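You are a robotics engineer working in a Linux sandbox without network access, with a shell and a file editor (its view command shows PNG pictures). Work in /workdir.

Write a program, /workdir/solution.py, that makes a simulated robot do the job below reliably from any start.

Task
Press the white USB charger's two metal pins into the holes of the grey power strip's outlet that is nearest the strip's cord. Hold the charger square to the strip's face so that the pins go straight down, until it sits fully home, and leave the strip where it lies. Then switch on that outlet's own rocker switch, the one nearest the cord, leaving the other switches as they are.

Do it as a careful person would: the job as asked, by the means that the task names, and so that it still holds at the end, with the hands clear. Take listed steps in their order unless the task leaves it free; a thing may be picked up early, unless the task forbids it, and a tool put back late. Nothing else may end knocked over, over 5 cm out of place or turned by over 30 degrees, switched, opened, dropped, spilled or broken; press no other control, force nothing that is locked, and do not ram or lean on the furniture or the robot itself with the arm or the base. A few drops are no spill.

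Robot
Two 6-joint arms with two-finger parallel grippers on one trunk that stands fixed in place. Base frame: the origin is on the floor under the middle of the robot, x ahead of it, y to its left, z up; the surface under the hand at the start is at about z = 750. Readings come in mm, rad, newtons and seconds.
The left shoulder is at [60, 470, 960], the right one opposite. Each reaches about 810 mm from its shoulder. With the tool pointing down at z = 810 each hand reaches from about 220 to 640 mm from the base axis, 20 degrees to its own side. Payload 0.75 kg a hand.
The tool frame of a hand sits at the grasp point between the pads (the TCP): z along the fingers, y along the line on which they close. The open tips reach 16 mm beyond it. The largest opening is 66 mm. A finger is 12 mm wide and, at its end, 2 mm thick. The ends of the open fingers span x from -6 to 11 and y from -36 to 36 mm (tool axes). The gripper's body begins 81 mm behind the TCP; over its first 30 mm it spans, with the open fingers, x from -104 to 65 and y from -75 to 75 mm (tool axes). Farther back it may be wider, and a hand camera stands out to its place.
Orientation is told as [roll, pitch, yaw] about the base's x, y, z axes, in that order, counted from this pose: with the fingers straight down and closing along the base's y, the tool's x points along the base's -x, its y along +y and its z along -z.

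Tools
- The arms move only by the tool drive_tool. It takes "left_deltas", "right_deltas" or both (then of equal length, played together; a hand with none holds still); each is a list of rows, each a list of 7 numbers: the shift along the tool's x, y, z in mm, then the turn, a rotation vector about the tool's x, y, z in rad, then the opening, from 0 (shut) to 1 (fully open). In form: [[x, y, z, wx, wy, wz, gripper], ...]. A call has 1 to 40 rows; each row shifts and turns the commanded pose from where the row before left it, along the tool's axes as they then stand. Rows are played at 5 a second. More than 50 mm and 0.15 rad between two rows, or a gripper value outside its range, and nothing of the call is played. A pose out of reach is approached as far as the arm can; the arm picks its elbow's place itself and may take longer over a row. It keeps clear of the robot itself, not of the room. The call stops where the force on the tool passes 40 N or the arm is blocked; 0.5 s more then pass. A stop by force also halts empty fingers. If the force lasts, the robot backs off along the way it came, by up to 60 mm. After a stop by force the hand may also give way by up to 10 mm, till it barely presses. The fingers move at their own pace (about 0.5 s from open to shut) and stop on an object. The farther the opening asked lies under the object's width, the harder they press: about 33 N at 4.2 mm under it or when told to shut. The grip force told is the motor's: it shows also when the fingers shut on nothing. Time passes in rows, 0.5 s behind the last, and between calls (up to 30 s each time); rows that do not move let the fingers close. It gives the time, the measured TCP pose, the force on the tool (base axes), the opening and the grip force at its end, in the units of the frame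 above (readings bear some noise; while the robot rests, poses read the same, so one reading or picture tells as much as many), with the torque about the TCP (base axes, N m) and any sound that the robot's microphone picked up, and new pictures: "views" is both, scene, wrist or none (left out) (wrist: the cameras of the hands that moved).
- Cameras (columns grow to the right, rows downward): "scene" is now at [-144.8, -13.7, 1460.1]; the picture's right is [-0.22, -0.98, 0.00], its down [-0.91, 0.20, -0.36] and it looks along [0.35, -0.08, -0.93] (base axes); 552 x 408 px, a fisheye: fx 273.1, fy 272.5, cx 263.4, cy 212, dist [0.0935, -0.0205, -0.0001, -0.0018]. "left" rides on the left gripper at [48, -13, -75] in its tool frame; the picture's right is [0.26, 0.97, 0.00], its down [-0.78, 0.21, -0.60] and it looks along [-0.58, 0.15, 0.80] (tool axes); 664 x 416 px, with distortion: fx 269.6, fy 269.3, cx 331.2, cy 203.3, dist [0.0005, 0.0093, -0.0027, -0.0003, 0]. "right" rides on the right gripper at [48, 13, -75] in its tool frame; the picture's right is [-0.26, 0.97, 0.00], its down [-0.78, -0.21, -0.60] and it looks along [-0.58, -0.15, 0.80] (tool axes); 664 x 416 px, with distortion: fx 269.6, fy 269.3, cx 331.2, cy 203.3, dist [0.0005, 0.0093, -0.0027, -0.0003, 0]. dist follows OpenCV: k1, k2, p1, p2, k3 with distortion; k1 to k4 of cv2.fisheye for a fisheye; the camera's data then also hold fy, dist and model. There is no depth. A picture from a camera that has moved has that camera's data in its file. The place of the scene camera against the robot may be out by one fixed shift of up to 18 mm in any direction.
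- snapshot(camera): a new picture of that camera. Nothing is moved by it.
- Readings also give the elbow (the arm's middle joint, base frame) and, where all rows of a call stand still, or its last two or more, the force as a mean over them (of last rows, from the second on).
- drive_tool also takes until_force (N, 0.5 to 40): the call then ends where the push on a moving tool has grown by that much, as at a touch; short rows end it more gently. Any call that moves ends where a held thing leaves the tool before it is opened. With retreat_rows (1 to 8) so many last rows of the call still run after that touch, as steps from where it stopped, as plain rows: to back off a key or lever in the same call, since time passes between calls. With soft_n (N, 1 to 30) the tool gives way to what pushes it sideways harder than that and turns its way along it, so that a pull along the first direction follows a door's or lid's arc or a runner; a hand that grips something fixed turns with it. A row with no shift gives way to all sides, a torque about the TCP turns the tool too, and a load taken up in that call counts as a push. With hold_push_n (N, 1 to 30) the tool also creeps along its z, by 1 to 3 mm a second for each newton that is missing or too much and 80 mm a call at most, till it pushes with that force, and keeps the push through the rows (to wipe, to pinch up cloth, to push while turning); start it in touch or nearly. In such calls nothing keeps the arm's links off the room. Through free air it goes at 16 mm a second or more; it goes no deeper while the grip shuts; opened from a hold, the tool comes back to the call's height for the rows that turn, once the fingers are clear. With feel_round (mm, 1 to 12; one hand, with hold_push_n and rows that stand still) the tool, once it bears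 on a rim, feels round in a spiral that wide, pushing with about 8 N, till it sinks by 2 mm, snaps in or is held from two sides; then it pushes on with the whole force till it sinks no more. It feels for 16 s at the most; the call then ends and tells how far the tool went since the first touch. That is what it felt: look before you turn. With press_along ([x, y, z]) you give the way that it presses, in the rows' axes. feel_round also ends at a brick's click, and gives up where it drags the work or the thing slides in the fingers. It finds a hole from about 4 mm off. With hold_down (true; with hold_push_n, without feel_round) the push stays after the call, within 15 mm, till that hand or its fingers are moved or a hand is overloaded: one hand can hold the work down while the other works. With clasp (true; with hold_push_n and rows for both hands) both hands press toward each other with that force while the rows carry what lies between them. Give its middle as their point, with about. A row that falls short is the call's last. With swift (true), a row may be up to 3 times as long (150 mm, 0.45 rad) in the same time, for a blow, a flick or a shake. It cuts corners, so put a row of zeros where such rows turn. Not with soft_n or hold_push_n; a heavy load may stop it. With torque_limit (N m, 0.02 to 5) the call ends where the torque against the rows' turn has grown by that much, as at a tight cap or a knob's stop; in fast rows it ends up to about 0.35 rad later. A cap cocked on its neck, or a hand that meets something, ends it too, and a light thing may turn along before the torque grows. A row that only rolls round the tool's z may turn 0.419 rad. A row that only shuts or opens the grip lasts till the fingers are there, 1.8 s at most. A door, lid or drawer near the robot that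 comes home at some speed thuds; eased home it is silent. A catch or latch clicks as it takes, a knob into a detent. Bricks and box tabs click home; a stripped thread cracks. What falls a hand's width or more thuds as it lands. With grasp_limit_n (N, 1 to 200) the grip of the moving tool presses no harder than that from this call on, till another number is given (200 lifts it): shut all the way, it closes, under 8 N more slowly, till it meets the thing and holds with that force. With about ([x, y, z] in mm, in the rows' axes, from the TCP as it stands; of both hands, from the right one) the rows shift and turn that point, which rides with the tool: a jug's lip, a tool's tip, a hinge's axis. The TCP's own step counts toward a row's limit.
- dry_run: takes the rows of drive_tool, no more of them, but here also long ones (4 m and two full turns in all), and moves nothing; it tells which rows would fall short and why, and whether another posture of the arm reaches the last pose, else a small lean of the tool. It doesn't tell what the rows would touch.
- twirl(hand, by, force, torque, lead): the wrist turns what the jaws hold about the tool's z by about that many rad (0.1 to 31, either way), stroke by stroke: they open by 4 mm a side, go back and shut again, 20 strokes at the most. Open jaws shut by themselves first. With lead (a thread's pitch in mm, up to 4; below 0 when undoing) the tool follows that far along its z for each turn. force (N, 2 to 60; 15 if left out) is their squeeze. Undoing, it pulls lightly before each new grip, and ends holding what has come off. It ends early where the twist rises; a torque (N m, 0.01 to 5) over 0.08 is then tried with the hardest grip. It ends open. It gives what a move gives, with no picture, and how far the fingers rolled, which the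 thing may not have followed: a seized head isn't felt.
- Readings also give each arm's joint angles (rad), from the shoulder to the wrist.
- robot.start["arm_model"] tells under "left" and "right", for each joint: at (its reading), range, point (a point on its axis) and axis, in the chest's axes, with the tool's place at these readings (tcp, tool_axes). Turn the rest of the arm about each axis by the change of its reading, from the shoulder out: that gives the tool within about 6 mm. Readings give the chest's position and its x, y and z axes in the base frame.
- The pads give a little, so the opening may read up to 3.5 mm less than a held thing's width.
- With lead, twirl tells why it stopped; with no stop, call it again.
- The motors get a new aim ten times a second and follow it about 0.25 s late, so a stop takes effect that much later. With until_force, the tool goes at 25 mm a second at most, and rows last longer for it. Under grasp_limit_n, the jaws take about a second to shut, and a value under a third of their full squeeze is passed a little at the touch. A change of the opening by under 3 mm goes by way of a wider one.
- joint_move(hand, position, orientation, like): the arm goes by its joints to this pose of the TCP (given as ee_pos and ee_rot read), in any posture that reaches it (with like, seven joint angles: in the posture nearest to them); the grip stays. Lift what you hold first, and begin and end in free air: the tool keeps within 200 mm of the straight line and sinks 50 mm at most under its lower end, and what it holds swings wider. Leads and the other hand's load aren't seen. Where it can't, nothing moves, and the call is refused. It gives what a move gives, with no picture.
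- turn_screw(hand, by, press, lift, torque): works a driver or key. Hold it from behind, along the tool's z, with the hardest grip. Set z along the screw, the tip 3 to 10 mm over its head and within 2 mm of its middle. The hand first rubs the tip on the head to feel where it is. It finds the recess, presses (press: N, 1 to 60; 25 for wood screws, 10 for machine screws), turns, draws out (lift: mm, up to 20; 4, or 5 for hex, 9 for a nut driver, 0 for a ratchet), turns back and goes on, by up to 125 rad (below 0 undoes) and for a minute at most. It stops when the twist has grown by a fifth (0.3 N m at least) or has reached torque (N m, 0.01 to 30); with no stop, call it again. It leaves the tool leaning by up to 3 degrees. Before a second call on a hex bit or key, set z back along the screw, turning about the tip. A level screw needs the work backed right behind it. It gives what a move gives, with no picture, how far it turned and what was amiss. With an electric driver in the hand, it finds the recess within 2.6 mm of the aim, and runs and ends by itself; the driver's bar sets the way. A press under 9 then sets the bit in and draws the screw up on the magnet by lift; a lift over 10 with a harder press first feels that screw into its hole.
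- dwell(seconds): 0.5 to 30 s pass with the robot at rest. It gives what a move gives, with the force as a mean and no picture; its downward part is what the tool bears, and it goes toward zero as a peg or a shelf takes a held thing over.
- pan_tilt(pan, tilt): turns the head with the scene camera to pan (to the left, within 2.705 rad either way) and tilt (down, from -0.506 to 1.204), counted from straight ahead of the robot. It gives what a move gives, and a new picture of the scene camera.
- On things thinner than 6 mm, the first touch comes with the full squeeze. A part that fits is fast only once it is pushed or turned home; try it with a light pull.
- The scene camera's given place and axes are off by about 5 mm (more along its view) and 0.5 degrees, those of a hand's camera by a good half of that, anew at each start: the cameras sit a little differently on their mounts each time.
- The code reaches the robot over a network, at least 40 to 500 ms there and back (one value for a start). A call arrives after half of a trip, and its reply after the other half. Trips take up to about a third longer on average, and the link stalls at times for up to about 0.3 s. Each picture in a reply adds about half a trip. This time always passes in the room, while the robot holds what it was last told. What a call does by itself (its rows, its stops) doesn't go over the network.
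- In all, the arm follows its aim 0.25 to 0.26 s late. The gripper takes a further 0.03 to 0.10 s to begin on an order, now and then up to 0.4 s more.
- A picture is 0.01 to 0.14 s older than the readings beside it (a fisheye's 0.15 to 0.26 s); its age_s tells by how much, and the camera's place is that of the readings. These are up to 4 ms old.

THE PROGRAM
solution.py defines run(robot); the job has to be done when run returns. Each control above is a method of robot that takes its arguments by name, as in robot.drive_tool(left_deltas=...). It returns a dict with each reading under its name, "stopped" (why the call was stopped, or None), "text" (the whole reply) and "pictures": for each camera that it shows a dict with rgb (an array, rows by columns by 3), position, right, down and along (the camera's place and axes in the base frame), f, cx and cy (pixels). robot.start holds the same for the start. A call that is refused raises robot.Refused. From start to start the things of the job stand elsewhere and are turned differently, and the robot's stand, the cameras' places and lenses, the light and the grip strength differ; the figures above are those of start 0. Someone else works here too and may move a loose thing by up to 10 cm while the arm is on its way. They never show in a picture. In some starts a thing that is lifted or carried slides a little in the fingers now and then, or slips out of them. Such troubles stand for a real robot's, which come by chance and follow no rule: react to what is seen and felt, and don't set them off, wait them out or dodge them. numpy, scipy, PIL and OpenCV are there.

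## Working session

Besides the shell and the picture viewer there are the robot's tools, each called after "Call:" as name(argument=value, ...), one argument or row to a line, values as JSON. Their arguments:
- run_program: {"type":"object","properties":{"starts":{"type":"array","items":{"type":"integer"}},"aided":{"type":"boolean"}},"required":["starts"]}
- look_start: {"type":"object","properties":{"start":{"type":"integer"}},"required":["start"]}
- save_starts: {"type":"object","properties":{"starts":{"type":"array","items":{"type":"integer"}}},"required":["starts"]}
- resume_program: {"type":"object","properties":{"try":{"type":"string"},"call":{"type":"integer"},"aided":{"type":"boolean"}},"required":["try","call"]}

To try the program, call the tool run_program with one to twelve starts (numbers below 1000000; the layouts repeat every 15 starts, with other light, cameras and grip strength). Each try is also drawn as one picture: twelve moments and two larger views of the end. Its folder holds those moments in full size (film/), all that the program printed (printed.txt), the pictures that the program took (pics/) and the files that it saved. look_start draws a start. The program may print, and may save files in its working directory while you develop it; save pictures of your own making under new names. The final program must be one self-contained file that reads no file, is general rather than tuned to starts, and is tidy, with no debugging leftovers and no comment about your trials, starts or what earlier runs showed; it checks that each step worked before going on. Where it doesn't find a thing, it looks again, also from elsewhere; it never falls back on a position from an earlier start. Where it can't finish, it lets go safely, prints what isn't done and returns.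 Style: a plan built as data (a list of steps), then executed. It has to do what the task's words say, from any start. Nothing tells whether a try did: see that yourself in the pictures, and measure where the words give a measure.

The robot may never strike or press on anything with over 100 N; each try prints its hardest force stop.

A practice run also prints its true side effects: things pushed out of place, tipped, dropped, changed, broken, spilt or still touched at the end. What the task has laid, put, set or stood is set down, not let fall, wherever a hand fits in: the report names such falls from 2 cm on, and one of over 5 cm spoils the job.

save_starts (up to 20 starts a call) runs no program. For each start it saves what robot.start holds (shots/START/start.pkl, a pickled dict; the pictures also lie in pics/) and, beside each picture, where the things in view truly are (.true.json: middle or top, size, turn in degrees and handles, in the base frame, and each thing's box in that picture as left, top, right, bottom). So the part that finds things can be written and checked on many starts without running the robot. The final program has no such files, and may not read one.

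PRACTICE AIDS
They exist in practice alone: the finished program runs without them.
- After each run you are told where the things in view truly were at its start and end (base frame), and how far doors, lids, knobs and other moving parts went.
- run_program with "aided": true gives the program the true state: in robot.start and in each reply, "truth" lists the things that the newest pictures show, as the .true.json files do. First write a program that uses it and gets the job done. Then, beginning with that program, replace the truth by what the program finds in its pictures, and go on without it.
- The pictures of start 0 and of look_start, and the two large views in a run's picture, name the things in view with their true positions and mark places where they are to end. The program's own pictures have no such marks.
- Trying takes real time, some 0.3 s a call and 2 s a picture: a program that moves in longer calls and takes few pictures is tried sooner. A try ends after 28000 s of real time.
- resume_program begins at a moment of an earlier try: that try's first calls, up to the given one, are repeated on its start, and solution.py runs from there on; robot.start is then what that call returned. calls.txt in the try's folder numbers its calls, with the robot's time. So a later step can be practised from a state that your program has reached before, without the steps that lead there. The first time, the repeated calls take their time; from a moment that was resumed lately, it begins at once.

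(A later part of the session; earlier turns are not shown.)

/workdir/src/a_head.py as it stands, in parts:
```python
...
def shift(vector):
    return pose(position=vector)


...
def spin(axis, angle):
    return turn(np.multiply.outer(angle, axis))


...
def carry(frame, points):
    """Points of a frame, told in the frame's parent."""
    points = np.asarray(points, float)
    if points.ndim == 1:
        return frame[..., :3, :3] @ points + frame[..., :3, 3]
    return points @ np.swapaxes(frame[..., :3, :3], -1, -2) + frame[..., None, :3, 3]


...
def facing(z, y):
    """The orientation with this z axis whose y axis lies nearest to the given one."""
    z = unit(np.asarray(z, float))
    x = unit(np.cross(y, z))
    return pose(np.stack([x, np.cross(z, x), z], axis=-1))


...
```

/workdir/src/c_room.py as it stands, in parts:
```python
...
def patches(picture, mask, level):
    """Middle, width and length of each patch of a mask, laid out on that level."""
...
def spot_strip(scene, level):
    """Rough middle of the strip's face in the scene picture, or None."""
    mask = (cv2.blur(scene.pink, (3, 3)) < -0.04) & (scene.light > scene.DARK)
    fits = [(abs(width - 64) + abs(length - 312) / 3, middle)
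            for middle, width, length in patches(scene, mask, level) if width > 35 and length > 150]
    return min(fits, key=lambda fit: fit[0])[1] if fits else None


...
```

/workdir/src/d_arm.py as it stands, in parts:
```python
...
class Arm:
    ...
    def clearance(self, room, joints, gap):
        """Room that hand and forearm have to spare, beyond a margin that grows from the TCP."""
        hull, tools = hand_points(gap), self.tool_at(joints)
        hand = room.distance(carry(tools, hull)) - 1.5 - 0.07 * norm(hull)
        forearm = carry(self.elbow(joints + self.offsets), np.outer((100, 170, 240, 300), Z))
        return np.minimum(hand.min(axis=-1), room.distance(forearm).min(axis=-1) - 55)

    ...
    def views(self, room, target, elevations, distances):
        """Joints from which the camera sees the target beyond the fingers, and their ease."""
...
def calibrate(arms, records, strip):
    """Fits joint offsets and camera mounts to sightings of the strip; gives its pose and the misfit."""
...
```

```bash
cd /workdir; cat src/b_vision.py
```

```text
# ---------------------------------------------------------------- pictures

def camera_place(data):
    axes = np.column_stack([data["right"], data["down"], data["along"]])
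    return pose(Rotation.from_matrix(axes).as_matrix(), data["position"])


def disc(size):
    return cv2.getStructuringElement(cv2.MORPH_ELLIPSE, (size, size))


def sample(image, pixels):
    return map_coordinates(image, [pixels[..., 1], pixels[..., 0]], order=1, mode="nearest")


class Picture:
    """A picture, its camera, and colour maps told against the table's colour.

    `warm` (log red/blue) is raised on the charger and much more on its pins; `pink` (log
    red/green) is lowered on the strip. Neither is changed much by shadows.
    """

    DARK = 42

    def __init__(self, data, place, tone=None):
        self.data, self.place = data, place
        self.rgb = np.asarray(data["rgb"], np.float32)
        self.focal = np.array([data["f"], data.get("fy", data["f"])])
        self.centre = np.array([data["cx"], data["cy"]])
        soft = cv2.GaussianBlur(self.rgb, (0, 0), 0.8) + 4
        self.light = soft.mean(axis=2)
        warm, pink = np.log(soft[..., 0] / soft[..., 2]), np.log(soft[..., 0] / soft[..., 1])
        self.tone = self._table_tone(warm, pink) if tone is None else tone
        self.warm, self.pink = warm - self.tone[0], pink - self.tone[1]

    def _table_tone(self, warm, pink):
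        (x0, y0), (x1, y1) = WORK_AREA
        grid = np.array(list(product(range(x0 + 40, x1, 8), range(y0, y1, 8), [TABLE_Z])))
        pixels = self.see(grid)
        pixels = pixels[self.shows(pixels)]
        pixels = pixels[sample(self.light, pixels) > 1.3 * self.DARK]
        if len(pixels) < 100:
            raise Trouble("too little of the table is in view")
        return np.median(sample(warm, pixels)), np.median(sample(pink, pixels))

    def project(self, points):
        """Pixels of points given in the camera's frame."""
        x, y = np.moveaxis(points[..., :2] / np.maximum(points[..., 2:], 1.0), -1, 0)
        k, r2 = self.data.get("dist", np.zeros(5)), x * x + y * y
        if self.data.get("model") == "fisheye":
            radius = np.sqrt(r2) + 1e-9
            angle = np.arctan(radius)
            scale = angle * np.polyval([*k[3::-1], 1], angle ** 2) / radius
            bent = x * scale, y * scale
        else:
            scale = 1 + r2 * (k[0] + r2 * (k[1] + r2 * k[4]))
            bent = (x * scale + 2 * k[2] * x * y + k[3] * (r2 + 2 * x * x),
                    y * scale + 2 * k[3] * x * y + k[2] * (r2 + 2 * y * y))
        return np.clip(np.stack(bent, axis=-1), -8, 8) * self.focal + self.centre

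    def see(self, points):
        """Pixels of points given in the base frame."""
        return self.project(carry(inv(self.place), points))

    def shows(self, pixels, border=3):
        size = np.array(self.light.shape[::-1])
        return np.all((pixels >= border) & (pixels < size - border), axis=-1)

    def on_level(self, pixels, z):
        """Where the rays through these pixels meet the level z."""
        rays = np.concatenate([(pixels - self.centre) / self.focal, np.ones((len(pixels), 1))], 1)
        for _ in range(8):
            rays[:, :2] += (pixels - self.project(rays)) / self.focal
        rays = rays @ self.place[:3, :3].T
        eye = self.place[:3, 3]
        return eye + rays * (z - eye[2]) / np.minimum(rays[:, 2:], -0.02)

    def cover(self, pixels):
        """Mask of the convex hull of these pixels."""
        mask = np.zeros(self.light.shape, np.uint8)
        cv2.fillConvexPoly(mask, cv2.convexHull(np.round(pixels * 8).astype(np.int32)), 1, shift=3)
        return mask


def blobs(mask):
    """The pixels of each connected part of a mask."""
    count, labels = cv2.connectedComponents(mask.astype(np.uint8))
    rows, columns = np.nonzero(labels)
    pixels, owner = np.column_stack([columns, rows]), labels[rows, columns]
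    return [pixels[owner == k] for k in range(1, count)]


# ---------------------------------------------------------------- finding the strip

Sighting = namedtuple("Sighting", "pose spread holes")


def dark_spots(picture):
    """Centres of the small dark spots that lie on a bright, even ground."""
    ground = cv2.morphologyEx(picture.light, cv2.MORPH_CLOSE, disc(25))
    depth = 1 - picture.light / ground
    _, labels, stats, _ = cv2.connectedComponentsWithStats((depth > 0.3).astype(np.uint8))
    spots = []
    for label, (x, y, width, height, area) in enumerate(stats):
        if not (3 <= area and 0.4 * width * height <= area and max(width, height) < 28
                and picture.shows(np.array([(x, y), (x + width, y + height)])).all()):
            continue
        window = np.s_[y - 3:y + height + 3, x - 3:x + width + 3]
        near = cv2.dilate((labels[window] == label).astype(np.uint8), disc(5))
        around = picture.light[window][cv2.dilate(near, disc(3)) > near]
        level = np.median(around)
        if level < picture.DARK or np.percentile(around, 5) < 0.72 * level:
            continue
        moments = cv2.moments(np.maximum(0.88 - picture.light[window] / level, 0) * near)
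        if moments["m00"] > 1:
            spots.append((x - 3 + moments["m10"] / moments["m00"],
                          y - 3 + moments["m01"] / moments["m00"]))
    return np.reshape(spots, (-1, 2))


def strip_guesses(points):
    """Level poses of the strip that lay most holes on these points, the best first."""
    flat, model = points[:, 0] + 1j * points[:, 1], HOLES[:, 0] + 1j * HOLES[:, 1]
    steps = (flat[None] - flat[:, None]) / OUTLET_PITCH
    first, second = np.nonzero(abs(np.log(abs(steps) + 1e-9)) < 0.25)
    scale = np.repeat(steps[first, second], 12)
    origin = np.repeat(flat[first], 12) - scale * np.tile(model[:12], len(first))
    laid = origin[:, None] + scale[:, None] * model
    misses = np.minimum(abs(laid[..., None] - flat).min(axis=2), 7).sum(axis=1)
    guesses = []
    for k in np.argsort(misses):
        if all(abs(laid[k] - other).max() > 15 for other, _ in guesses):
            guesses.append((laid[k], flat_pose(origin[k].real, origin[k].imag, points[0, 2],
                                               np.angle(scale[k]))))
        if len(guesses) == 8:
            break
    return guesses


def fit_strip(picture, spots, guess, laid):
    """Fits the hole pattern to the spots, beginning with the holes laid at the given pixels."""
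    start = inv(picture.place) @ guess
    six = np.zeros(6)
    for reach in (8, 4, 2, 1, 0.5):
        gaps = norm(laid[:, None] - spots)
        nearest = gaps.argmin(axis=1)
        used = (gaps.min(axis=1) < reach) & (gaps.argmin(axis=0)[nearest] == np.arange(len(laid)))
        if used.sum() < 6 or np.ptp(HOLES[used, 1]) == 0:
            return None

        def misses(six):
            seen = picture.project(carry(start @ unpack(six), HOLES[used]))
            return np.concatenate([(seen - spots[nearest[used]]).ravel(), 0.3 * six[3:]])

        fit = least_squares(misses, six, loss="soft_l1", f_scale=reach / 3, x_scale="jac")
        six = fit.x
        laid = picture.project(carry(start @ unpack(six), HOLES))
    spread = np.linalg.inv(fit.jac.T @ fit.jac) * 0.1 ** 2
    return Sighting(start @ unpack(six), spread, used)


def sight_strip(picture, level, expected=None):
    """The strip's pose in the camera's frame, from its holes, or None."""
    spots = dark_spots(picture)
    points = picture.on_level(spots, level)
    near = norm(points - picture.place[:3, 3]) < 600
    spots, points = spots[near], points[near]
    if len(spots) < 6:
        return None
    best, best_score = None, 5.5
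    for laid, guess in strip_guesses(points):
        laid = np.column_stack([laid.real, laid.imag, np.full(len(laid), level)])
        sighting = fit_strip(picture, spots, guess, picture.see(laid))
        if sighting is None or (picture.place @ sighting.pose)[2, 2] < np.cos(14 * DEG):
            continue
        pixels = picture.project(carry(sighting.pose, HOLES))
        blank = (~sighting.holes & picture.shows(pixels, 10) & (sample(picture.warm, pixels) < 0.05)
                 & (sample(picture.light, pixels) > 1.5 * picture.DARK))
        score = sighting.holes.sum() - blank.sum()
        if expected is not None and apart(expected, picture.place @ sighting.pose)[0] < 15:
            score += 1.5
        if score > best_score:
            best, best_score = sighting, score
    return best


def lamps_lit(picture, strip):
    """For each rocker's lamp True or False, or None where it is not in view."""
    states = []
    for lamp in LAMPS:
        ring = lamp + 4.5 * spin(Z, np.arange(12) * 30 * DEG)[:, :3, 0]
        pixels = picture.see(carry(strip, ring))
        if not picture.shows(pixels).all() or sample(picture.light, pixels).min() < picture.DARK:
            states.append(None)
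        else:
            states.append(bool(np.percentile(picture.light[picture.cover(pixels) > 0], 85) > 215))
    return states


# ---------------------------------------------------------------- finding the charger

Match = namedtuple("Match", "pose body pins")


def charger_parts():
    """Points on the charger's three convex parts: the body and the two pins."""
    k = np.arange(400) + 0.5
    height, around = 1 - k / 200, np.pi * (1 + 5 ** 0.5) * k
    radius = np.sqrt(1 - height ** 2)
    ball = np.column_stack([radius * np.cos(around), radius * np.sin(around), height])
    body = BODY_MIDDLE + np.sign(ball) * (BODY_HALF - BODY_ROUNDING) + BODY_ROUNDING * ball
    pin = np.where(ball[:, 2:] < 0, PIN_RADIUS * (ball + Z) - PIN_LENGTH * Z,
                   PIN_RADIUS * ball * (1, 1, 0))
    return body, pin - PIN_X * X, pin + PIN_X * X


PARTS = charger_parts()
UPS = (Y, -Y, X, -X, -Z)


def outline(picture, charger, with_pins):
    """Visible points of the charger's outline, their outward normals, and which are on pins."""
    eye = inv(charger)[:3, 3]
    found = []
    for index, part in enumerate(PARTS if with_pins else PARTS[:1]):
        pixels = picture.project(carry(charger, part))
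        hull = cv2.convexHull(pixels.astype(np.float32), returnPoints=False)[:, 0]
        hull = np.append(hull, hull[0])
        sides = np.diff(pixels[hull], axis=0)
        walked = np.concatenate([[0], np.cumsum(norm(sides))])
        steps = np.arange(0, walked[-1], 1.5 if index else 2.5)
        points = np.column_stack([np.interp(steps, walked, axis) for axis in part[hull].T])
        normals = unit(sides[np.searchsorted(walked, steps, "right") - 1][:, ::-1] * (1, -1))
        if index:
            rays = points[:, None] + unit(eye - points)[:, None] * np.arange(0, 50, 2.0)[:, None]
            clear = body_distance(rays).min(axis=1) > 0.8
            points, normals = points[clear], normals[clear]
        found.append((points, normals, np.full(len(points), index > 0)))
    return [np.concatenate(column) for column in zip(*found)]


def find_edges(picture, pixels, normals, on_pin, reach, held):
    """Offsets along the normals to the charger's edge, which were found, and which could be."""
    offsets = np.arange(-reach - 2.5, reach + 2.6, 0.25)
    lines = pixels[:, None] + normals[:, None] * offsets[:, None]
    lines = lines + np.multiply.outer((-1.2, 0, 1.2), normals[:, None, ::-1] * (1, -1))
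    warm, light = (sample(image, lines).mean(axis=0) for image in (picture.warm, picture.light))
    lit = np.clip(light / picture.DARK * 2.5 - 1.7, 0, 1)
    inside = np.where(on_pin[:, None], np.clip((warm - 0.17) / 0.3, 0, 1),
                      np.clip(warm / 0.09, 0, 1) * lit)
    drop = -4 * gaussian_filter1d(inside, 3.5, axis=1, order=1)
    drop[:, abs(offsets) > reach] = 0
    best = drop.argmax(axis=1)
    found = drop.max(axis=1) > 0.08
    if reach <= 2:
        colour = np.stack([sample(picture.rgb[..., c], lines).mean(axis=0) for c in range(3)], -1)
        slope = 4 * gaussian_filter1d(colour, 2.5, axis=1, order=1)
        strength = norm(slope) + 3 * abs(slope[..., 0] - slope[..., 2])
        strength[:, abs(offsets) > reach] = 0
        peak = strength.argmax(axis=1)
        sharp = ~on_pin & (strength.max(axis=1) > 7) & (abs(offsets[peak]) < reach)
        best, found = np.where(sharp, peak, best), found | sharp
    open_view = picture.shows(pixels, 4) & (on_pin | (warm.max(axis=1) < 0.35))
    open_view &= (light.min(axis=1) > 0.85 * picture.DARK) | (held & ~on_pin)
    open_view |= on_pin & picture.shows(pixels, 4) & (light[:, -1] > picture.DARK)
    return offsets[best], found & open_view, open_view


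def fit_charger(picture, guess, slack, held=False, with_pins=True, reaches=(10, 7, 5, 3, 2, 2, 2)):
    """Draws the charger's outline onto the picture's edges; poses are in the camera's frame.

    `slack` tells how far the guess may be off along and about the charger's axes. The match tells
    which share of the body's outline, and how many points of the pins', lie on an edge.
    """
    middle = shift(BODY_MIDDLE)
    charger, firmness = guess, np.diag(1 / np.asarray(slack, float) ** 2)
    for reach in reaches:
        if carry(charger, BODY_MIDDLE)[2] < 45 or not picture.shows(
                picture.project(carry(charger, BODY_MIDDLE))):
            return Match(guess, 0, 0)
        points, normals, on_pin = outline(picture, charger, with_pins)
        pixels = picture.project(carry(charger, points))
        offsets, found, open_view = find_edges(picture, pixels, normals, on_pin, reach, held)
        edges = pixels + normals * offsets[:, None]
        for _ in range(4):
            seen = carry(charger, points)
            misses = np.sum((edges - picture.project(seen)) * normals, axis=1)
            pull = np.column_stack([normals, -np.sum(normals * seen[:, :2], axis=1) / seen[:, 2]])
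            pull = pull * picture.focal[0] / seen[:, 2:] @ charger[:3, :3]
            slopes = np.hstack([pull, np.cross(points - BODY_MIDDLE, pull)])
            weights = found * (1 + on_pin) / (1 + (misses / (0.3 * reach)) ** 2) / reach
            strayed = pack(inv(guess @ middle) @ charger @ middle)
            step = np.linalg.solve(slopes.T * weights @ slopes + firmness,
                                   slopes.T @ (weights * misses) - firmness @ strayed)
            charger = charger @ middle @ unpack(step) @ inv(middle)
    hit = found & (abs(misses) < 1.1)
    body = hit[~on_pin].sum() / max(open_view[~on_pin].sum(), 0.6 * (~on_pin).sum())
    return Match(charger, body, hit[on_pin].sum() / max(open_view[on_pin].sum(), 8))


def colour_score(picture, charger):
    """How well the colours inside the charger's outline bear out this pose (camera's frame)."""
    body, *pins = (picture.project(carry(charger, part[::5])) for part in PARTS)
    body = picture.cover(body) > 0
    pins = (picture.cover(pins[0]) | picture.cover(pins[1])) > 0
    if inv(charger)[2, 3] > 0:
        pins &= ~body
    score = 0.0
    for mask, level, weight in ((body & ~pins, 0.05, 1), (pins, 0.25, 5)):
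        warm = picture.warm[mask][picture.light[mask] > picture.DARK]
        score += weight * np.clip(warm / level - 1, -1, 1).sum()
    return score


def resting_slack(up, tilt, height):
    upright = abs(up) > 0.5
    return np.concatenate([np.where(upright, height, 20), np.where(upright, 0.5, tilt)])


def sight_charger(picture, near, supports):
    """Pose of the charger that lies on one of the supporting levels near that place, or None."""
    mask = (picture.warm > 0.06) & (picture.light > picture.DARK)
    found = []
    for blob in blobs(cv2.morphologyEx(mask.astype(np.uint8), cv2.MORPH_OPEN, disc(9))):
        pixel = blob.mean(axis=0)[None]
        middle = picture.on_level(pixel, supports[0] + 19)[0]
        area = len(blob) * (carry(inv(picture.place), middle)[2] / picture.focal[0]) ** 2
        if 700 < area < 5000 and norm(middle[:2] - near[:2]) < 130:
            found.append((norm(middle[:2] - near[:2]), pixel))
    for _, pixel in sorted(found, key=lambda item: item[0])[:3]:
        matches = []
        for level, up in product(supports, UPS):
            middle = picture.on_level(pixel, level + abs(up) @ BODY_HALF)[0]
            guesses = inv(picture.place) @ resting(up, middle, np.arange(0, 360, 12) * DEG)
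            scores = [colour_score(picture, guess) for guess in guesses]
            for k in np.argsort(scores)[-3:]:
                matches.append(fit_charger(picture, guesses[k], resting_slack(up, 0.02, 1.0)))
        matches.sort(key=lambda match: -match.body - 0.5 * match.pins)
        matches += [fit_charger(picture, match.pose, (20, 20, 20, 0.5, 0.5, 0.5))
                    for match in matches[:6] if matches[0].body < 0.8 or matches[0].pins < 0.6]
        best = max(matches, key=lambda match: match.body + 0.5 * match.pins)
        if best.body > 0.6 and best.pins > 0.4:
            return picture.place @ best.pose
    return None
```

```bash
cd /workdir; cat src/c_room.py; cat src/d_arm.py
```

```text
# ---------------------------------------------------------------- the table from above

def on_table(picture, level, cell=4):
    """A grid over the work area on that level, and its pixels."""
    (x0, y0), (x1, y1) = WORK_AREA
    x, y = np.meshgrid(np.arange(x0, x1, cell), np.arange(y0, y1, cell), indexing="ij")
    grid = np.stack([x, y, np.full(x.shape, level)], axis=-1).astype(float)
    return grid, picture.see(grid)


def patches(picture, mask, level):
    """Middle, width and length of each patch of a mask, laid out on that level."""
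    grid, pixels = on_table(picture, level)
    laid = cv2.morphologyEx((sample(mask.astype(np.float32), pixels) > 0.5).astype(np.uint8),
                            cv2.MORPH_OPEN, disc(4))
    for blob in blobs(laid):
        points = grid[blob[:, 1], blob[:, 0]]
        yield (points.mean(axis=0), *np.sqrt(12 * abs(np.linalg.eigvalsh(np.cov(points[:, :2].T)))))


def spot_strip(scene, level):
    """Rough middle of the strip's face in the scene picture, or None."""
    mask = (cv2.blur(scene.pink, (3, 3)) < -0.04) & (scene.light > scene.DARK)
    fits = [(abs(width - 64) + abs(length - 312) / 3, middle)
            for middle, width, length in patches(scene, mask, level) if width > 35 and length > 150]
    return min(fits, key=lambda fit: fit[0])[1] if fits else None


def spot_chargers(scene, level):
    """Rough places of the patches in the scene picture that may be the charger, likeliest first."""
    warm = scene.warm - cv2.medianBlur(
        np.clip(scene.warm * 500 + 128, 0, 255).astype(np.uint8), 41) / 500 + 128 / 500
    mask = (warm > 0.055) & (scene.light > scene.DARK)
    fits = []
    for middle, width, length in patches(scene, mask, level):
        pixels = scene.see(middle + box_corners(((-6, -6, 0), (6, 6, 0))))
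        if 15 < width and length < 90 and np.median(sample(warm, pixels)) < 0.3:
            fits.append((abs(width - 42) + abs(length - 52) / 2, middle))
    return [middle for _, middle in sorted(fits, key=lambda fit: fit[0])]


class Room:
    """What the hands must keep clear of: table, platform, strip and the clutter on the table."""

    CELL = 4
    LAYERS = ((0, 4), (14, 40), (56, 145))  # what may reach the first height is given the second

    def __init__(self):
        self.table, self.strip, self.clutter = TABLE_Z, None, []

    def map_clutter(self, scene, charger=None):
        """Takes whatever is not bare table, strip or charger in the scene picture for clutter."""
        warm, pink = cv2.blur(scene.warm, (3, 3)), cv2.blur(scene.pink, (3, 3))
        odd = (abs(warm - 2 * pink) > 0.075) | (abs(warm) > 0.13) | (scene.light < scene.DARK)
        known = [] if self.strip is None else [carry(self.strip, box_corners(STRIP_BOX))]
        known += [] if charger is None else [carry(charger, np.vstack(PARTS))]
        for points in known:
            odd &= cv2.dilate(scene.cover(scene.see(points)), disc(9)) == 0
        odd = cv2.morphologyEx(odd.astype(np.uint8), cv2.MORPH_OPEN, disc(2))
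        bulky = cv2.morphologyEx(odd, cv2.MORPH_OPEN, disc(7))
        self.clutter = []
        for least, height in self.LAYERS:
            filled = True
            for z in np.linspace(0, least, 5):
                grid, pixels = on_table(scene, self.table + z, self.CELL)
                filled &= sample((bulky if least else odd).astype(np.float32), pixels) > 0.5
            filled &= grid[..., 0] > PLATFORM_BOX[1][0] + 55
            if filled.any():
                self.clutter.append((height, distance_transform_edt(~filled) * self.CELL))

    def distance(self, points, with_table=True):
        """Distance of points from the nearest obstacle."""
        height = points[..., 2] - self.table
        nearest = box_distance(points, PLATFORM_BOX)
        if with_table:
            nearest = np.minimum(nearest, height)
        if self.strip is not None:
            local = carry(inv(self.strip), points)
            for box in (STRIP_BOX, ROCKERS_BOX, CORD_BOX):
                nearest = np.minimum(nearest, box_distance(local, box))
        for top, beside in self.clutter:
            cells = np.round((points[..., :2] - WORK_AREA[0]) / self.CELL).astype(int)
            inside = np.clip(cells, 0, np.array(beside.shape) - 1)
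            sideways = beside[inside[..., 0], inside[..., 1]] + norm(cells - inside) * self.CELL
            nearest = np.minimum(nearest, np.hypot(sideways, np.maximum(height - top, 0)) - 3)
        return nearest


# ---------------------------------------------------------------- the arms

def hand_points(gap):
    """Points on the hand's hull in the tool frame, for this opening."""
    points = []
    for z, half_width, thickness in ((16, 6, 2), (4, 10, 6), (-10, 15, 10), (-30, 23, 16),
                                     (-52, 30, 22), (-80, 24, 22)):
        for x, side, depth in product((-half_width, half_width), (-1, 1), (0, thickness)):
            points.append((x, side * (gap / 2 + depth), z))
    points += product((-22, 22), (-76, -40, 0, 40, 76), (-81, -104))
    points += product((42, 66), (-24, 24), (-74, -97))
    points += product((-105, -65), (-26, 26), (-102, -135))
    points += product((-32, 32), (-28, 28), (-150, -220))
    return np.array(points, float)


class Arm:
    """One arm: its kinematics, its calibration and its motion.

    Joint vectors are motor readings; the links truly stand at these plus `offsets`.
    """

    LOW = np.array([-3.054, -1.815, 0.38, -3.054, -1.832, -3.054])
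    HIGH = np.array([3.054, 1.221, 3.106, 3.054, 2.199, 3.054])
    UPPER_ARM, FOREARM, HAND = np.array([60, 0, 300.0]), 300.0, 199.8
    LEVER = np.array([500, 550, 400, 150, 200, 40.0])  # about how many mm a joint moves the work
    STICK = np.array([6, 28, 14, 9, 9, 9]) * 1e-3  # span of commands over which a joint sticks

    def __init__(self, robot, name):
        self.robot, self.name = robot, name
        self.sign = 1 if name == "right" else -1
        self.shoulder = np.add(robot.start["chest position"], (60, -470 * self.sign, 0))
        self.offsets, self.tone, self.opening = np.zeros(6), None, 1.0
        self.lag = np.outer((-0.5, 0.5), self.STICK)
        self.note(robot.start)
        self.aim = self.joints
        self.mount = inv(self.forward(self.joints)) @ camera_place(robot.start["pictures"][name])
        self.given_mount = self.mount

    # kinematics

    def elbow(self, joints):
        q = np.moveaxis(joints, -1, 0)
        return (shift(self.shoulder) @ spin(Z, self.sign * q[0]) @ spin(Y, q[1])
                @ shift(self.UPPER_ARM) @ spin(Y, q[2]))

    def forward(self, joints):
        q = np.moveaxis(joints, -1, 0)
        return (self.elbow(joints) @ shift(self.FOREARM * Z) @ spin(Z, self.sign * q[3])
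                @ spin(Y, q[4]) @ spin(Z, self.sign * q[5]) @ shift(self.HAND * Z))

    def inverse(self, tools):
        """Joints for each pose, with the wrist bent either way (second last axis)."""
        wrist = carry(tools, -self.HAND * Z) - self.shoulder
        upper, crook = norm(self.UPPER_ARM), np.arctan2(*self.UPPER_ARM[::2])
        cosine = (norm(wrist) ** 2 - upper ** 2 - self.FOREARM ** 2) / (2 * upper * self.FOREARM)
        bend = np.arccos(np.clip(cosine, -1, 1))
        waist = np.arctan2(wrist[..., 1], wrist[..., 0])
        lean = (np.arctan2(norm(wrist[..., :2]), wrist[..., 2])
                - np.arctan2(self.FOREARM * np.sin(bend), upper + self.FOREARM * np.cos(bend)))
        rest = spin(Y, -lean - bend) @ spin(Z, -waist) @ tools
        return np.stack([np.stack([
            self.sign * waist, lean - crook, bend + crook,
            self.sign * np.arctan2(way * rest[..., 1, 2], way * rest[..., 0, 2]),
            way * np.arccos(np.clip(rest[..., 2, 2], -1, 1)),
            self.sign * np.arctan2(way * rest[..., 2, 1], -way * rest[..., 2, 0])], axis=-1)
            for way in (1, -1)], axis=-2)

    def postures(self, tools):
        return self.inverse(tools) - self.offsets

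    def play_left(self, joints):
        """Angle by which the joints are from the nearest end of their range."""
        return np.minimum(joints - self.LOW, self.HIGH - joints).min(axis=-1)

    def tool_at(self, joints):
        return self.forward(joints + self.offsets)

    @property
    def tool(self):
        return self.tool_at(self.joints)

    def clearance(self, room, joints, gap):
        """Room that hand and forearm have to spare, beyond a margin that grows from the TCP."""
        hull, tools = hand_points(gap), self.tool_at(joints)
        hand = room.distance(carry(tools, hull)) - 1.5 - 0.07 * norm(hull)
        forearm = carry(self.elbow(joints + self.offsets), np.outer((100, 170, 240, 300), Z))
        return np.minimum(hand.min(axis=-1), room.distance(forearm).min(axis=-1) - 55)

    def ease(self, room, tools, aways, gap, enough=12):
        """How freely the arm can go between each pair of poses (below 0: it can't).

        Also gives the joints for the second pose of the pair.
        """
        near, far = self.postures(tools), self.postures(aways)
        play = np.minimum(self.play_left(near), self.play_left(far)) - 0.04
        play = np.where(abs(near - far).max(axis=-1) < 0.7, play, -1)
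        play = np.minimum(play, np.minimum(abs(near[..., 4]), abs(far[..., 4])) - 0.12)
        way = (np.minimum(play, 0.15) + (0.01, 0)).argmax(axis=-1)
        index = (*np.indices(way.shape), way)
        near, far, ease = near[index], far[index], np.minimum(80 * play[index], enough)
        good = ease > 0
        if good.any():
            ease[good] = np.minimum(ease[good], self.clearance(room, near[good], gap))
        return ease, far

    # readings

    def note(self, reply):
        self.reply = reply
        rotation = Rotation.from_euler("xyz", reply[self.name + "_ee_rot"]).as_matrix()
        read = pose(rotation * (-1, 1, -1), reply[self.name + "_ee_pos"])
        coarse = np.delete(reply[self.name + "_joint angles"], 2)
        fine = min(self.inverse(read), key=lambda joints: norm(joints - coarse))
        self.joints = fine if abs(fine - coarse).max() < 0.03 else coarse
        self.gap = reply[self.name + "_finger_gap"]

    def look(self):
        self.note(self.robot.drive_tool(**{self.name + "_deltas": [[0] * 6 + [self.opening]]},
                                        views="wrist"))
        picture = Picture(self.reply["pictures"][self.name], self.tool @ self.mount, self.tone)
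        self.tone = picture.tone
        return picture

    # motion

    def drive(self, rows, **options):
        rows = [[*map(float, row), self.opening] for row in rows]
        self.note(self.robot.drive_tool(**{self.name + "_deltas": rows}, **options))
        return self.reply["stopped"]

    def follow(self, path):
        """Commands these joint vectors, one a row."""
        for begin in range(0, len(path), 39):
            part = path[begin:begin + 39]
            tools = self.forward(np.vstack([self.aim, part, part[-1]]))
            stopped = self.drive(pack(inv(tools[:-1]) @ tools[1:]))
            self.aim = part[-1]
            distance, angle = apart(tools[-1], self.forward(self.joints))
            if stopped or distance > 35 or angle > 8 * DEG:
                self.aim = self.joints
                raise Trouble(f"the {self.name} arm fell short: {stopped or 'out of reach'}")

    def set_gap(self, gap):
        self.opening = gap / FULL_GAP
        self.drive(np.zeros((3, 6)))

    def at_heights(self, path, heights):
        """The path with the shoulder turned so that the TCP keeps to these heights."""
        path = path.copy()
        for _ in range(4):
            places = self.tool_at(path)[:, :3, 3]
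            reach = np.maximum(norm(places[:, :2] - self.shoulder[:2]), 150)
            path[:, 1] = np.minimum(path[:, 1] + (places[:, 2] - heights) / reach, self.HIGH[1])
        return path

    def travel(self, room, goal, load=None):
        """Goes to these joints on the lowest clear way; `load` holds points of what is carried."""
        ends = np.array([self.joints, goal])
        levels = self.tool_at(ends)[:, 2, 3]
        share = np.linspace(0, 1, 161)
        for rise in (None, 0, 25, 50, 80, 120, 170, 230):
            if rise is None:
                along, heights = share, np.interp(share, (0, 1), levels)
            else:
                along = np.interp(share, (0.2, 0.8), (0, 1))
                top = levels.max() + rise
                heights = np.interp(share, (0, 0.2, 0.8, 1), (levels[0], top, top, levels[1]))
            path = self.at_heights(ends[0] + np.outer(along, ends[1] - ends[0]), heights)
            tools = self.tool_at(path)
            spare = self.clearance(room, path, max(self.gap, self.opening * FULL_GAP))
            if load is not None:
                spare = np.minimum(spare, room.distance(carry(tools, load)).min(axis=1))
            distance, angle = apart(tools[:-1], tools[1:])
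            swing = abs(np.diff(path, axis=0)).max(axis=1)
            time = np.cumsum([0, *np.maximum(distance / 28, np.maximum(angle, swing) / 0.11)])
            wanted = np.minimum(18, np.minimum(spare[0] + 3 * time,
                                               spare[-1] + 3 * (time[-1] - time)) - 3)
            if np.all(spare >= wanted):
                count = int(time[-1] * 1.25) + 2
                slow_ends = np.diff(np.sin(np.linspace(0, np.pi, count + 1)[:, None] * 0), axis=0)
                ticks = time[-1] * np.linspace(0, 1, count + 1)[1:]
                return self.follow(np.column_stack([np.interp(ticks, time, q) for q in path.T]))
        raise Trouble(f"no clear way for the {self.name} arm")

    def line(self, target, stride):
        """Joint vectors along the straight way to a pose, in the present posture."""
        six = pack(inv(self.tool) @ target)
        count = int(max(norm(six[:3]) / stride, norm(six[3:]) / 0.05)) + 1
        path = [self.joints]
        for choices in self.postures(self.tool @ unpack(np.outer(np.arange(1, count + 1) / count, six))):
            path.append(min(choices, key=lambda joints: norm(joints - path[-1])))
        path = np.array(path)
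        if self.play_left(path[-1]) < -0.02 or abs(np.diff(path, axis=0)).max() > 0.6:
            raise Trouble(f"the {self.name} arm can't reach there")
        return path[1:]

    def glide(self, target, within=1.0, tries=5, stride=6):
        """Goes straight to a pose; each joint's command leads by what its friction holds back."""
        for _ in range(tries):
            start, path = self.joints, self.line(target, stride)
            miss = path[-1] - start
            live = abs(miss) * self.LEVER > within / 3
            side, joints = (miss > 0).astype(int), np.arange(6)
            self.follow(np.where(live, path + self.lag[side, joints], start + self.lag.mean(axis=0)))
            stuck = (self.joints - start) / np.where(live, miss, 1) < 0.25
            seen = self.aim - self.joints + stuck * np.sign(miss) * 0.08 * self.STICK
            seen = np.clip(seen, -1.5 * self.STICK - 0.01, 1.5 * self.STICK + 0.01)
            span = np.clip((seen - self.lag[1 - side, joints]) * np.sign(miss),
                           0.6 * self.STICK, 1.5 * self.STICK)
            self.lag[side[live], joints[live]] = seen[live]
            self.lag[1 - side[live], joints[live]] = (seen - np.sign(miss) * span)[live]
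            distance, angle = apart(self.tool, target)
            if distance < within and angle < within * DEG:
                return True
        return False

    def views(self, room, target, elevations, distances):
        """Joints from which the camera sees the target beyond the fingers, and their ease."""
        around, up, away, roll = np.array(list(product(
            np.arange(0, 360, 20) * DEG, np.array(elevations) * DEG, distances, (0, -0.4, 0.4)))).T
        sight = -np.column_stack([np.cos(around) * np.cos(up), np.sin(around) * np.cos(up),
                                  np.sin(up)])
        level = np.column_stack([np.sin(around), -np.cos(around), 0 * around])
        aimed = facing(self.mount[:3, :3] @ (0, -0.38, 1), Y)
        tools = (shift(target - sight * away[:, None]) @ facing(sight, level) @ spin(Z, roll)
                 @ inv(aimed) @ shift(-self.mount[:3, 3]))
        ease, joints = self.ease(room, tools, tools, FULL_GAP, enough=40)
        spare = np.where(ease > 0, self.clearance(room, joints, FULL_GAP), -1)
        good = (ease > 3) & (spare > 20)
        return joints[good], up[good]


def calibrate(arms, records, strip):
    """Fits joint offsets and camera mounts to sightings of the strip; gives its pose and the misfit."""
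    def unfold(values):
        for arm, own in zip(arms, values[4:].reshape(-1, 12)):
            arm.offsets, arm.mount = own[:6], arm.given_mount @ unpack(own[6:])
        return flat_pose(*values[:4])

    rough = np.diag([0.7] * 3 + [0.2 * DEG] * 3) ** 2
    weights = [np.linalg.cholesky(np.linalg.inv(seen.spread + rough)).T for _, _, seen in records]
    usual = np.tile([1.5 * DEG] * 3 + [3 * DEG] * 3 + [3, 3, 6] + [0.4 * DEG] * 3, len(arms))

    def misses(values):
        lying = unfold(values)
        views = [weight @ pack(inv(arm.tool_at(joints) @ arm.mount @ seen.pose) @ lying)
                 for (arm, joints, seen), weight in zip(records, weights)]
        return np.concatenate([*views, values[4:] / usual, [(values[2] - TABLE_Z - STRIP_HEIGHT) / 3]])

    start = np.concatenate([strip[:3, 3], [heading_of(strip)], np.zeros(12 * len(arms))])
    fit = least_squares(misses, start, x_scale="jac")
    return unfold(fit.x), norm(fit.fun[:6 * len(records)].reshape(-1, 6)).max()
```

```bash
cd /workdir; cat dev/t_vision.py dev/t1.py dev/t2.py; cat solution.py; ls runs/*; cat runs/003_start2/calls.txt | head -40
```

```text
import sys,pickle,time,json
src=''.join(open(f'/workdir/src/{n}.py').read() for n in ['a_head','b_vision','c_room','d_arm'])
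exec(src)
np.set_printoptions(precision=2,suppress=True,linewidth=200)
def truth(s):
    T={}
    for c in ['scene','left','right']:
        for t in json.load(open(f'/workdir/shots/{s}/pics/000_{c}.true.json'))['things']: T.setdefault(t['name'],t)
    return T
def true_strip(T):
    h=(T['power strip']['yaw']-90)*DEG
    return flat_pose(*T['fifth outlet switch']['centre'][:2],783,h)@shift((0,37,0))
exec(open('/workdir/dev/t_vision.py').read())
tiles=[]
for s in range(15):
    r=pickle.load(open(f'/workdir/shots/{s}/start.pkl','rb'));T=truth(s);S=true_strip(T)
    d=r['pictures']['scene'];sc=Picture(d,camera_place(d))
    m=spot_strip(sc,783);cs=spot_chargers(sc,769)
    print(s,'strip',None if m is None else (m-carry(S,STRIP_MIDDLE))[:2].round(),'chargers',[(c-T['USB charger']['centre'])[:2].round() for c in cs][:3],end=' ')
    for h in ['left','right']:
        d=r['pictures'][h]
        try: p=Picture(d,camera_place(d))
        except Trouble: continue
        t=time.time();g=sight_strip(p,783)
        print('|',h,None if g is None else (g.holes.sum(),np.round(apart(S,p.place@g.pose),2)),round(time.time()-t,1),end=' ')
    print()
exec(open('/workdir/dev/t_vision.py').read())
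tiles=[]
for s in [1,2,5,10,11,14]:
    r=pickle.load(open(f'/workdir/shots/{s}/start.pkl','rb'))
    d=r['pictures']['scene'];sc=Picture(d,camera_place(d));g,px=on_table(sc,783)
    rgb=np.stack([sample(sc.rgb[...,c],px) for c in range(3)],-1)*1.5
    w,p=sample(cv2.blur(sc.warm,(3,3)),px),sample(cv2.blur(sc.pink,(3,3)),px)
    gray=lambda x:np.repeat(x[...,None],3,2)
    tiles.append(np.hstack([rgb,gray(128+w*700),gray(128+p*1200),gray(128+(w-2*p)*600)]).clip(0,255))
cv2.imwrite('/workdir/pics/a.png',cv2.resize(np.vstack(tiles).astype(np.uint8),None,fx=1.4,fy=1.4)[...,::-1])
import numpy as np, pickle
from scipy.spatial.transform import Rotation as Rot
R0=np.diag([-1.,1,-1])
def Rof(rpy): return Rot.from_euler('xyz',rpy).as_matrix()@R0
def rv(v): return Rot.from_rotvec(v).as_matrix()
def vr(R): return Rot.from_matrix(R).as_rotvec()
def Rz(a): c,s=np.cos(a),np.sin(a); return np.array([[c,-s,0],[s,c,0],[0,0,1.]])
def Ry(a): c,s=np.cos(a),np.sin(a); return np.array([[c,0,s],[0,1.,0],[-s,0,c]])
def Rx(a): c,s=np.cos(a),np.sin(a); return np.array([[1.,0,0],[0,c,-s],[0,s,c]])
def unit(v): v=np.asarray(v,float); return v/np.linalg.norm(v)
SIGN={'left':-1,'right':1}
L1,A1,L2,L3=np.hypot(300,60),np.arctan2(60,300),300.,199.8
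LO=np.array([-3.054,-1.815,0.035,-3.054,-1.8326,-3.054]);HI=np.array([3.054,1.2217,3.107,3.054,2.199,3.054])
def fk(h,q):
    s=SIGN[h];p=np.array([60,-470.*s,960.2]);R=Rz(s*q[0])
    p=p+R@Ry(q[1]+A1)@[0,0,L1];R=R@Ry(q[1]+q[2]);p=p+R[:,2]*L2
    R=R@Rz(s*q[3])@Ry(q[4])@Rz(s*q[5]);return p+R[:,2]*L3,R
def ik(h,p,R):
    s=SIGN[h];w=np.asarray(p)-R[:,2]*L3-[60,-470.*s,960.2]
    a=np.arctan2(w[1],w[0]);r=np.hypot(w[0],w[1]);d=np.linalg.norm(w)
    c=(d*d-L1*L1-L2*L2)/(2*L1*L2)
    if c>1: return None
    e=np.arccos(c);up=np.arctan2(r,w[2])-np.arctan2(L2*np.sin(e),L1+L2*np.cos(e))
    q2=up-A1;q3=e+A1
    M=(Rz(a)@Ry(q2+q3)).T@R
    q5=np.arccos(np.clip(M[2,2],-1,1));q4=np.arctan2(M[1,2],M[0,2]);q6=np.arctan2(M[2,1],-M[2,0])
    return np.array([s*a,q2,q3,s*q4,q5,s*q6])
def margin(h,p,R):
    q=ik(h,p,R)
    if q is None: return -1
    return min((q-LO).min(),(HI-q).min(),q[2]-A1)
CAM={'right':(np.array([48,13,-75.]),np.array([[-.26,.97,0],[-.78,-.21,-.6],[-.58,-.15,.8]]).T),
     'left':(np.array([48,-13,-75.]),np.array([[.26,.97,0],[-.78,.21,-.6],[-.58,.15,.8]]).T)}
LOG=[]
class Arm:
    def __init__(s,robot,h):
        s.r=robot;s.h=h;s.last=robot.start
        s.p,s.R=s.meas();s.g=1.0
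    def meas(s): return np.array(s.last[s.h+'_ee_pos']),Rof(s.last[s.h+'_ee_rot'])
    def q(s): return np.delete(s.last[s.h+'_joint angles'],2)
    def play(s,way,views='none',still=2,**k):
        rows=[]
        for p,R in way:
            rows.append([*(s.R.T@(p-s.p)),*vr(s.R.T@R),s.g]);s.p,s.R=p,R
        rows+=[[0]*6+[s.g]]*still
        rows=[[float(x) for x in r] for r in rows]
        for i in range(0,len(rows),40):
            s.last=s.r.drive_tool(**{s.h+'_deltas':rows[i:i+40]},views=views if i+40>=len(rows) else 'none',**k)
        pm,Rm=s.meas()
        print(s.h,'t',s.last['time'],'p',pm,'err',np.round(pm-s.p,1),np.round(np.degrees(vr(Rm@s.R.T)),2),'F',s.last[s.h+'_force'],s.last['stopped'],s.q(),'gap',s.last[s.h+'_finger_gap'])
        LOG.append(dict(s.last,cmd=(s.h,s.p,s.R)))
        return s.last
    def line(s,p,R=None,g=None,step=35,**k):
        if g is not None: s.g=g
        if R is None: R=s.R
        p=np.array(p,float);w=vr(s.R.T@R)
        n=int(max(1,np.ceil(np.linalg.norm(p-s.p)/step),np.ceil(np.linalg.norm(w)/0.12)))
        return s.play([(s.p+(p-s.p)*t,s.R@rv(w*t)) for t in np.arange(1,n+1)/n],**k)
    def go(s,p,R,g=None,**k):
        if g is not None: s.g=g
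        if margin(s.h,p,R)<0.03: print('unreachable',p,ik(s.h,p,R));return None
        q0=ik(s.h,s.p,s.R);q1=ik(s.h,p,R)
        for n in range(1,200):
            way=[fk(s.h,q0+(q1-q0)*t) for t in np.arange(0,n+1)/n]
            if all(np.linalg.norm(a[0]-b[0])<35 and np.linalg.norm(vr(a[1].T@b[1]))<.13 for a,b in zip(way,way[1:])):break
        return s.play(way[1:],**k)
    def view(s,target,az,el,dist,roll=0,off=(0,-.35),**k):
        """camera at azimuth/elevation from target; target is seen at normalised image place off"""
        az,el=np.radians([az,el]);d=-np.array([np.cos(az)*np.cos(el),np.sin(az)*np.cos(el),np.sin(el)])
        cp,cR=CAM[s.h];cR=Rot.from_matrix(cR).as_matrix()
        v=cR@unit([*off,1])
        def fr(z,y): y=unit(y-z*(y@z));return np.c_[np.cross(y,z),y,z]
        R=rv(d*np.radians(roll))@fr(d,np.array([np.sin(az),-np.cos(az),0]))@fr(v,np.array([0,1.,0])).T
        p=np.asarray(target)-d*dist-R@cp
        print('view',np.round(p),np.round(R[:,2],2))
        return s.go(p,R,views='wrist',**k)
def Rt(yaw,tilt): return Rz(np.radians(yaw))@Ry(-np.radians(tilt))@R0
def run(robot):
    T={t['name']:t for t in robot.start['truth']}
    sw=np.array(T['fifth outlet switch']['centre'])
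    R=Arm(robot,'right');L=Arm(robot,'left')
    robot.pan_tilt(pan=0,tilt=1.0)
    L.go([330,330,1030],Rt(0,0))
    p=np.array([400,-140,900.])
    R.go(p,Rt(0,0),g=0.5)
    L.view(p+[0,0,80],90,5,330,off=(0,-.2))
    for y in [45,90,180,-90]:
        R.go(p,Rt(y,0))
        LOG.append(dict(R.last,pictures=robot.snapshot(camera='left')['pictures']))
    R.g=0.0;R.line(R.p,views='both');R.g=0.5;R.line(R.p,views='wrist');R.g=1.0;R.line(R.p,views='wrist')
    R.go([300,-400,1030],Rt(0,0))
    o=sw+[45,40,0]
    for az,el,d in [(180,60,220),(140,45,170),(90,45,150),(90,75,190),(60,35,150),(120,30,150),(-170,40,170),(100,55,260)]:
        L.view(o,az,el,d)
    L.g=0.0;L.line(L.p,views='wrist');L.g=0.5;L.line(L.p,views='wrist');L.g=1.0
    o=sw+[0,37,0]
    L.go(o+[0,0,70],Rt(-90,50),views='wrist')
    for d in [[0,0,-10],[0,0,-10],[3,0,0],[3,0,0],[-3,0,0],[-3,0,0],[0,3,0],[0,3,0],[0,-3,0],[0,-3,0],[0,0,10],[0,0,10]]:
        L.line(L.p+d,views='wrist')
    L.go([300,330,1030],Rt(0,0),views='both')
    pickle.dump(LOG,open('log.pkl','wb'))
runs/002_start0:
calls.txt
film
film.png
log.pkl
pics
printed.txt
solution.py

runs/003_start2:
calls.txt
film
film.png
log.pkl
pics
printed.txt
solution.py

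runs/004_start12:
calls.txt
film
film.png
log.pkl
pics
printed.txt
solution.py
1 2.2 s drive_tool
2 4.6 s drive_tool
3 7.2 s drive_tool
4 10.2 s drive_tool
5 12.0 s drive_tool
6 15.4 s drive_tool
7 17.9 s drive_tool
8 23.1 s drive_tool
9 25.5 s drive_tool
10 26.5 s drive_tool
11 27.4 s drive_tool
12 28.4 s drive_tool
13 29.4 s drive_tool
14 30.3 s drive_tool
15 31.3 s drive_tool
16 32.3 s drive_tool
17 33.2 s drive_tool
18 34.2 s drive_tool
19 35.2 s drive_tool
20 36.1 s drive_tool
21 37.1 s drive_tool
22 38.1 s drive_tool
23 39.0 s drive_tool
24 40.0 s drive_tool
25 41.0 s drive_tool
26 42.0 s drive_tool
27 42.9 s drive_tool
28 43.9 s drive_tool
29 44.9 s drive_tool
30 45.8 s drive_tool
31 46.8 s drive_tool
32 47.9 s drive_tool
33 48.9 s drive_tool
34 49.9 s drive_tool
35 50.8 s drive_tool
36 51.8 s drive_tool
37 52.8 s drive_tool
38 53.8 s drive_tool
39 54.7 s drive_tool
40 55.7 s drive_tool
```

View /workdir/start0/pics/000_scene.png

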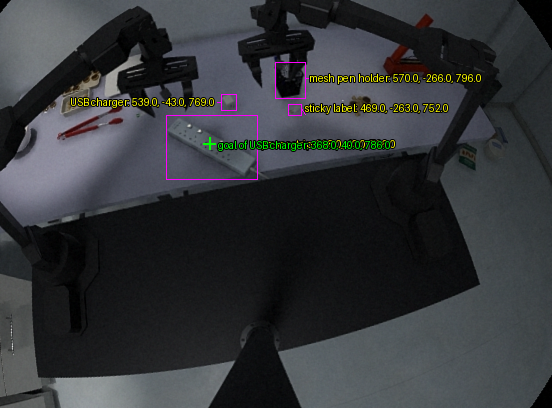

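```bash
cd /workdir; python3 - <<'EOF'
import re
p='src/c_room.py';s=open(p).read()
old=s[s.index('def spot_strip'):s.index('def spot_chargers')]
new='''def spot_strip(scene, level):
    """Rough middle of the strip in the scene picture, or None."""
    warm, pink = cv2.blur(scene.warm, (3, 3)), cv2.blur(scene.pink, (3, 3))
    mask = (warm - 2 * pink > 0.07) & (pink < -0.025) & (scene.light > scene.DARK)
    fits = [(abs(width - 75) + abs(length - 320) / 3, middle)
            for middle, width, length in patches(scene, mask, level) if width > 35 and length > 150]
    return min(fits, key=lambda fit: fit[0])[1] if fits else None


'''
s=s.replace(old,new);open(p,'w').write(s)
p='src/d_arm.py';s=open(p).read()
s=re.sub(r' *slow_ends = .*\n','',s)
old=s[s.index('    def views('):s.index('def calibrate(')]
new='''    def views(self, room, points, elevations, distances):
        """Joints from which the camera sees all these points beyond the fingertips."""
        around, up, away, roll = np.array(list(product(
            np.arange(0, 360, 20) * DEG, np.array(elevations) * DEG, distances,
            np.arange(-80, 81, 20) * DEG))).T
        sight = -np.column_stack([np.cos(around) * np.cos(up), np.sin(around) * np.cos(up),
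                                  np.sin(up)])
        level = np.column_stack([np.sin(around), -np.cos(around), 0 * around])
        aimed = facing(self.mount[:3, :3] @ (0, -0.42, 1), Y)
        tools = (shift(points.mean(axis=0) - sight * away[:, None]) @ facing(sight, level)
                 @ spin(Z, roll) @ inv(aimed) @ shift(-self.mount[:3, 3]))
        seen = carry(inv(tools @ self.mount), points)
        framed = abs(seen[..., :2] / seen[..., 2:] - (0, -0.42)) < (0.9, 0.26)
        tools = tools[framed.all(axis=(1, 2))]
        ease, joints = self.ease(room, tools, tools, FULL_GAP)
        joints = joints[(ease > 8) & (joints[:, 4] > 0)]
        return joints[self.clearance(room, joints, FULL_GAP) > 25]


'''
s=s.replace(old,new);open(p,'w').write(s)
EOF
python3 dev/t1.py
```

```text
0 strip [-7.  6.] chargers [array([198., 439.]), array([8., 6.]), array([ -83., -202.])] | left (np.int64(15), array([14.04,  0.03])) 0.2 | right (np.int64(13), array([4.78, 0.1 ])) 0.2 
1 strip [-6. 12.] chargers [array([ 9., 15.]), array([  46., -122.]), array([207., 416.])] | left (np.int64(7), array([6.93, 0.02])) 0.1 | right (np.int64(6), array([11.66,  0.06])) 0.1 
2 strip [-20.  11.] chargers [array([-2., 18.]), array([286., 373.]), array([219., -63.])] | left (np.int64(12), array([31.61,  0.07])) 0.1 | right None 0.0 
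3 strip [-9.  1.] chargers [array([4., 0.]), array([225., 418.]), array([ -96., -318.])] | left (np.int64(11), array([53.97,  0.07])) 0.2 
4 strip [-12.   4.] chargers [array([6., 5.]), array([-150., -113.]), array([ 21., 422.])] | left (np.int64(6), array([29.77,  0.08])) 0.1 | right (np.int64(7), array([49.57,  0.05])) 0.2 
5 strip [-26.  11.] chargers [array([-6., 12.]), array([-194.,  537.]), array([199., 462.])] | left (np.int64(11), array([11.23,  0.04])) 0.2 | right (np.int64(9), array([49.63,  0.12])) 0.2 
6 strip [-14.  20.] chargers [array([-0., 16.]), array([242., 423.]), array([  74., -116.])] | left (np.int64(15), array([5.07, 0.02])) 0.2 | right (np.int64(8), array([26.71,  0.07])) 0.2 
7 strip [-7.  2.] chargers [array([4., 9.]), array([ -54., -386.]), array([160., 363.])] | left (np.int64(15), array([6.34, 0.06])) 0.2 | right (np.int64(10), array([11.39,  0.05])) 0.2 
8 strip [-12.   4.] chargers [array([-4.,  8.]), array([332., 536.]), array([173., 530.])] | left (np.int64(12), array([12.  ,  0.04])) 0.1 | right (np.int64(9), array([28.14,  0.09])) 0.2 
9 strip [-3.  2.] chargers [array([131., 484.]), array([14.,  6.]), array([-28., 471.])] | left (np.int64(12), array([6.7, 0.1])) 0.2 | right None 0.0 
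10 strip [-13.  13.] chargers [array([6., 9.]), array([ -60., -281.]), array([253., 556.])] | left (np.int64(12), array([18.49,  0.04])) 0.2 | right (np.int64(11), array([5.53, 0.05])) 0.2 
11 strip [-10.   4.] chargers [array([-1.,  1.]), array([211., 506.]), array([256., 423.])] | left None 0.0 | right (np.int64(6), array([14.61,  0.05])) 0.1 
12 strip [-13.   9.] chargers [array([ 5., 10.]), array([186., 454.]), array([ 66., 353.])] | left (np.int64(15), array([14.54,  0.05])) 0.2 | right None 0.0 
13 strip [-42.  22.] chargers [array([-5., 16.]), array([342., 372.]), array([343., 442.])] | left None 0.0 | right None 0.0 Traceback (most recent call last):
  File "/workdir/dev/t1.py", line 4, in <module>
    r=pickle.load(open(f'/workdir/shots/{s}/start.pkl','rb'));T=truth(s);S=true_strip(T)
                                                                           ~~~~~~~~~~^^^
  File "<string>", line 12, in true_strip
KeyError: 'fifth outlet switch'
```

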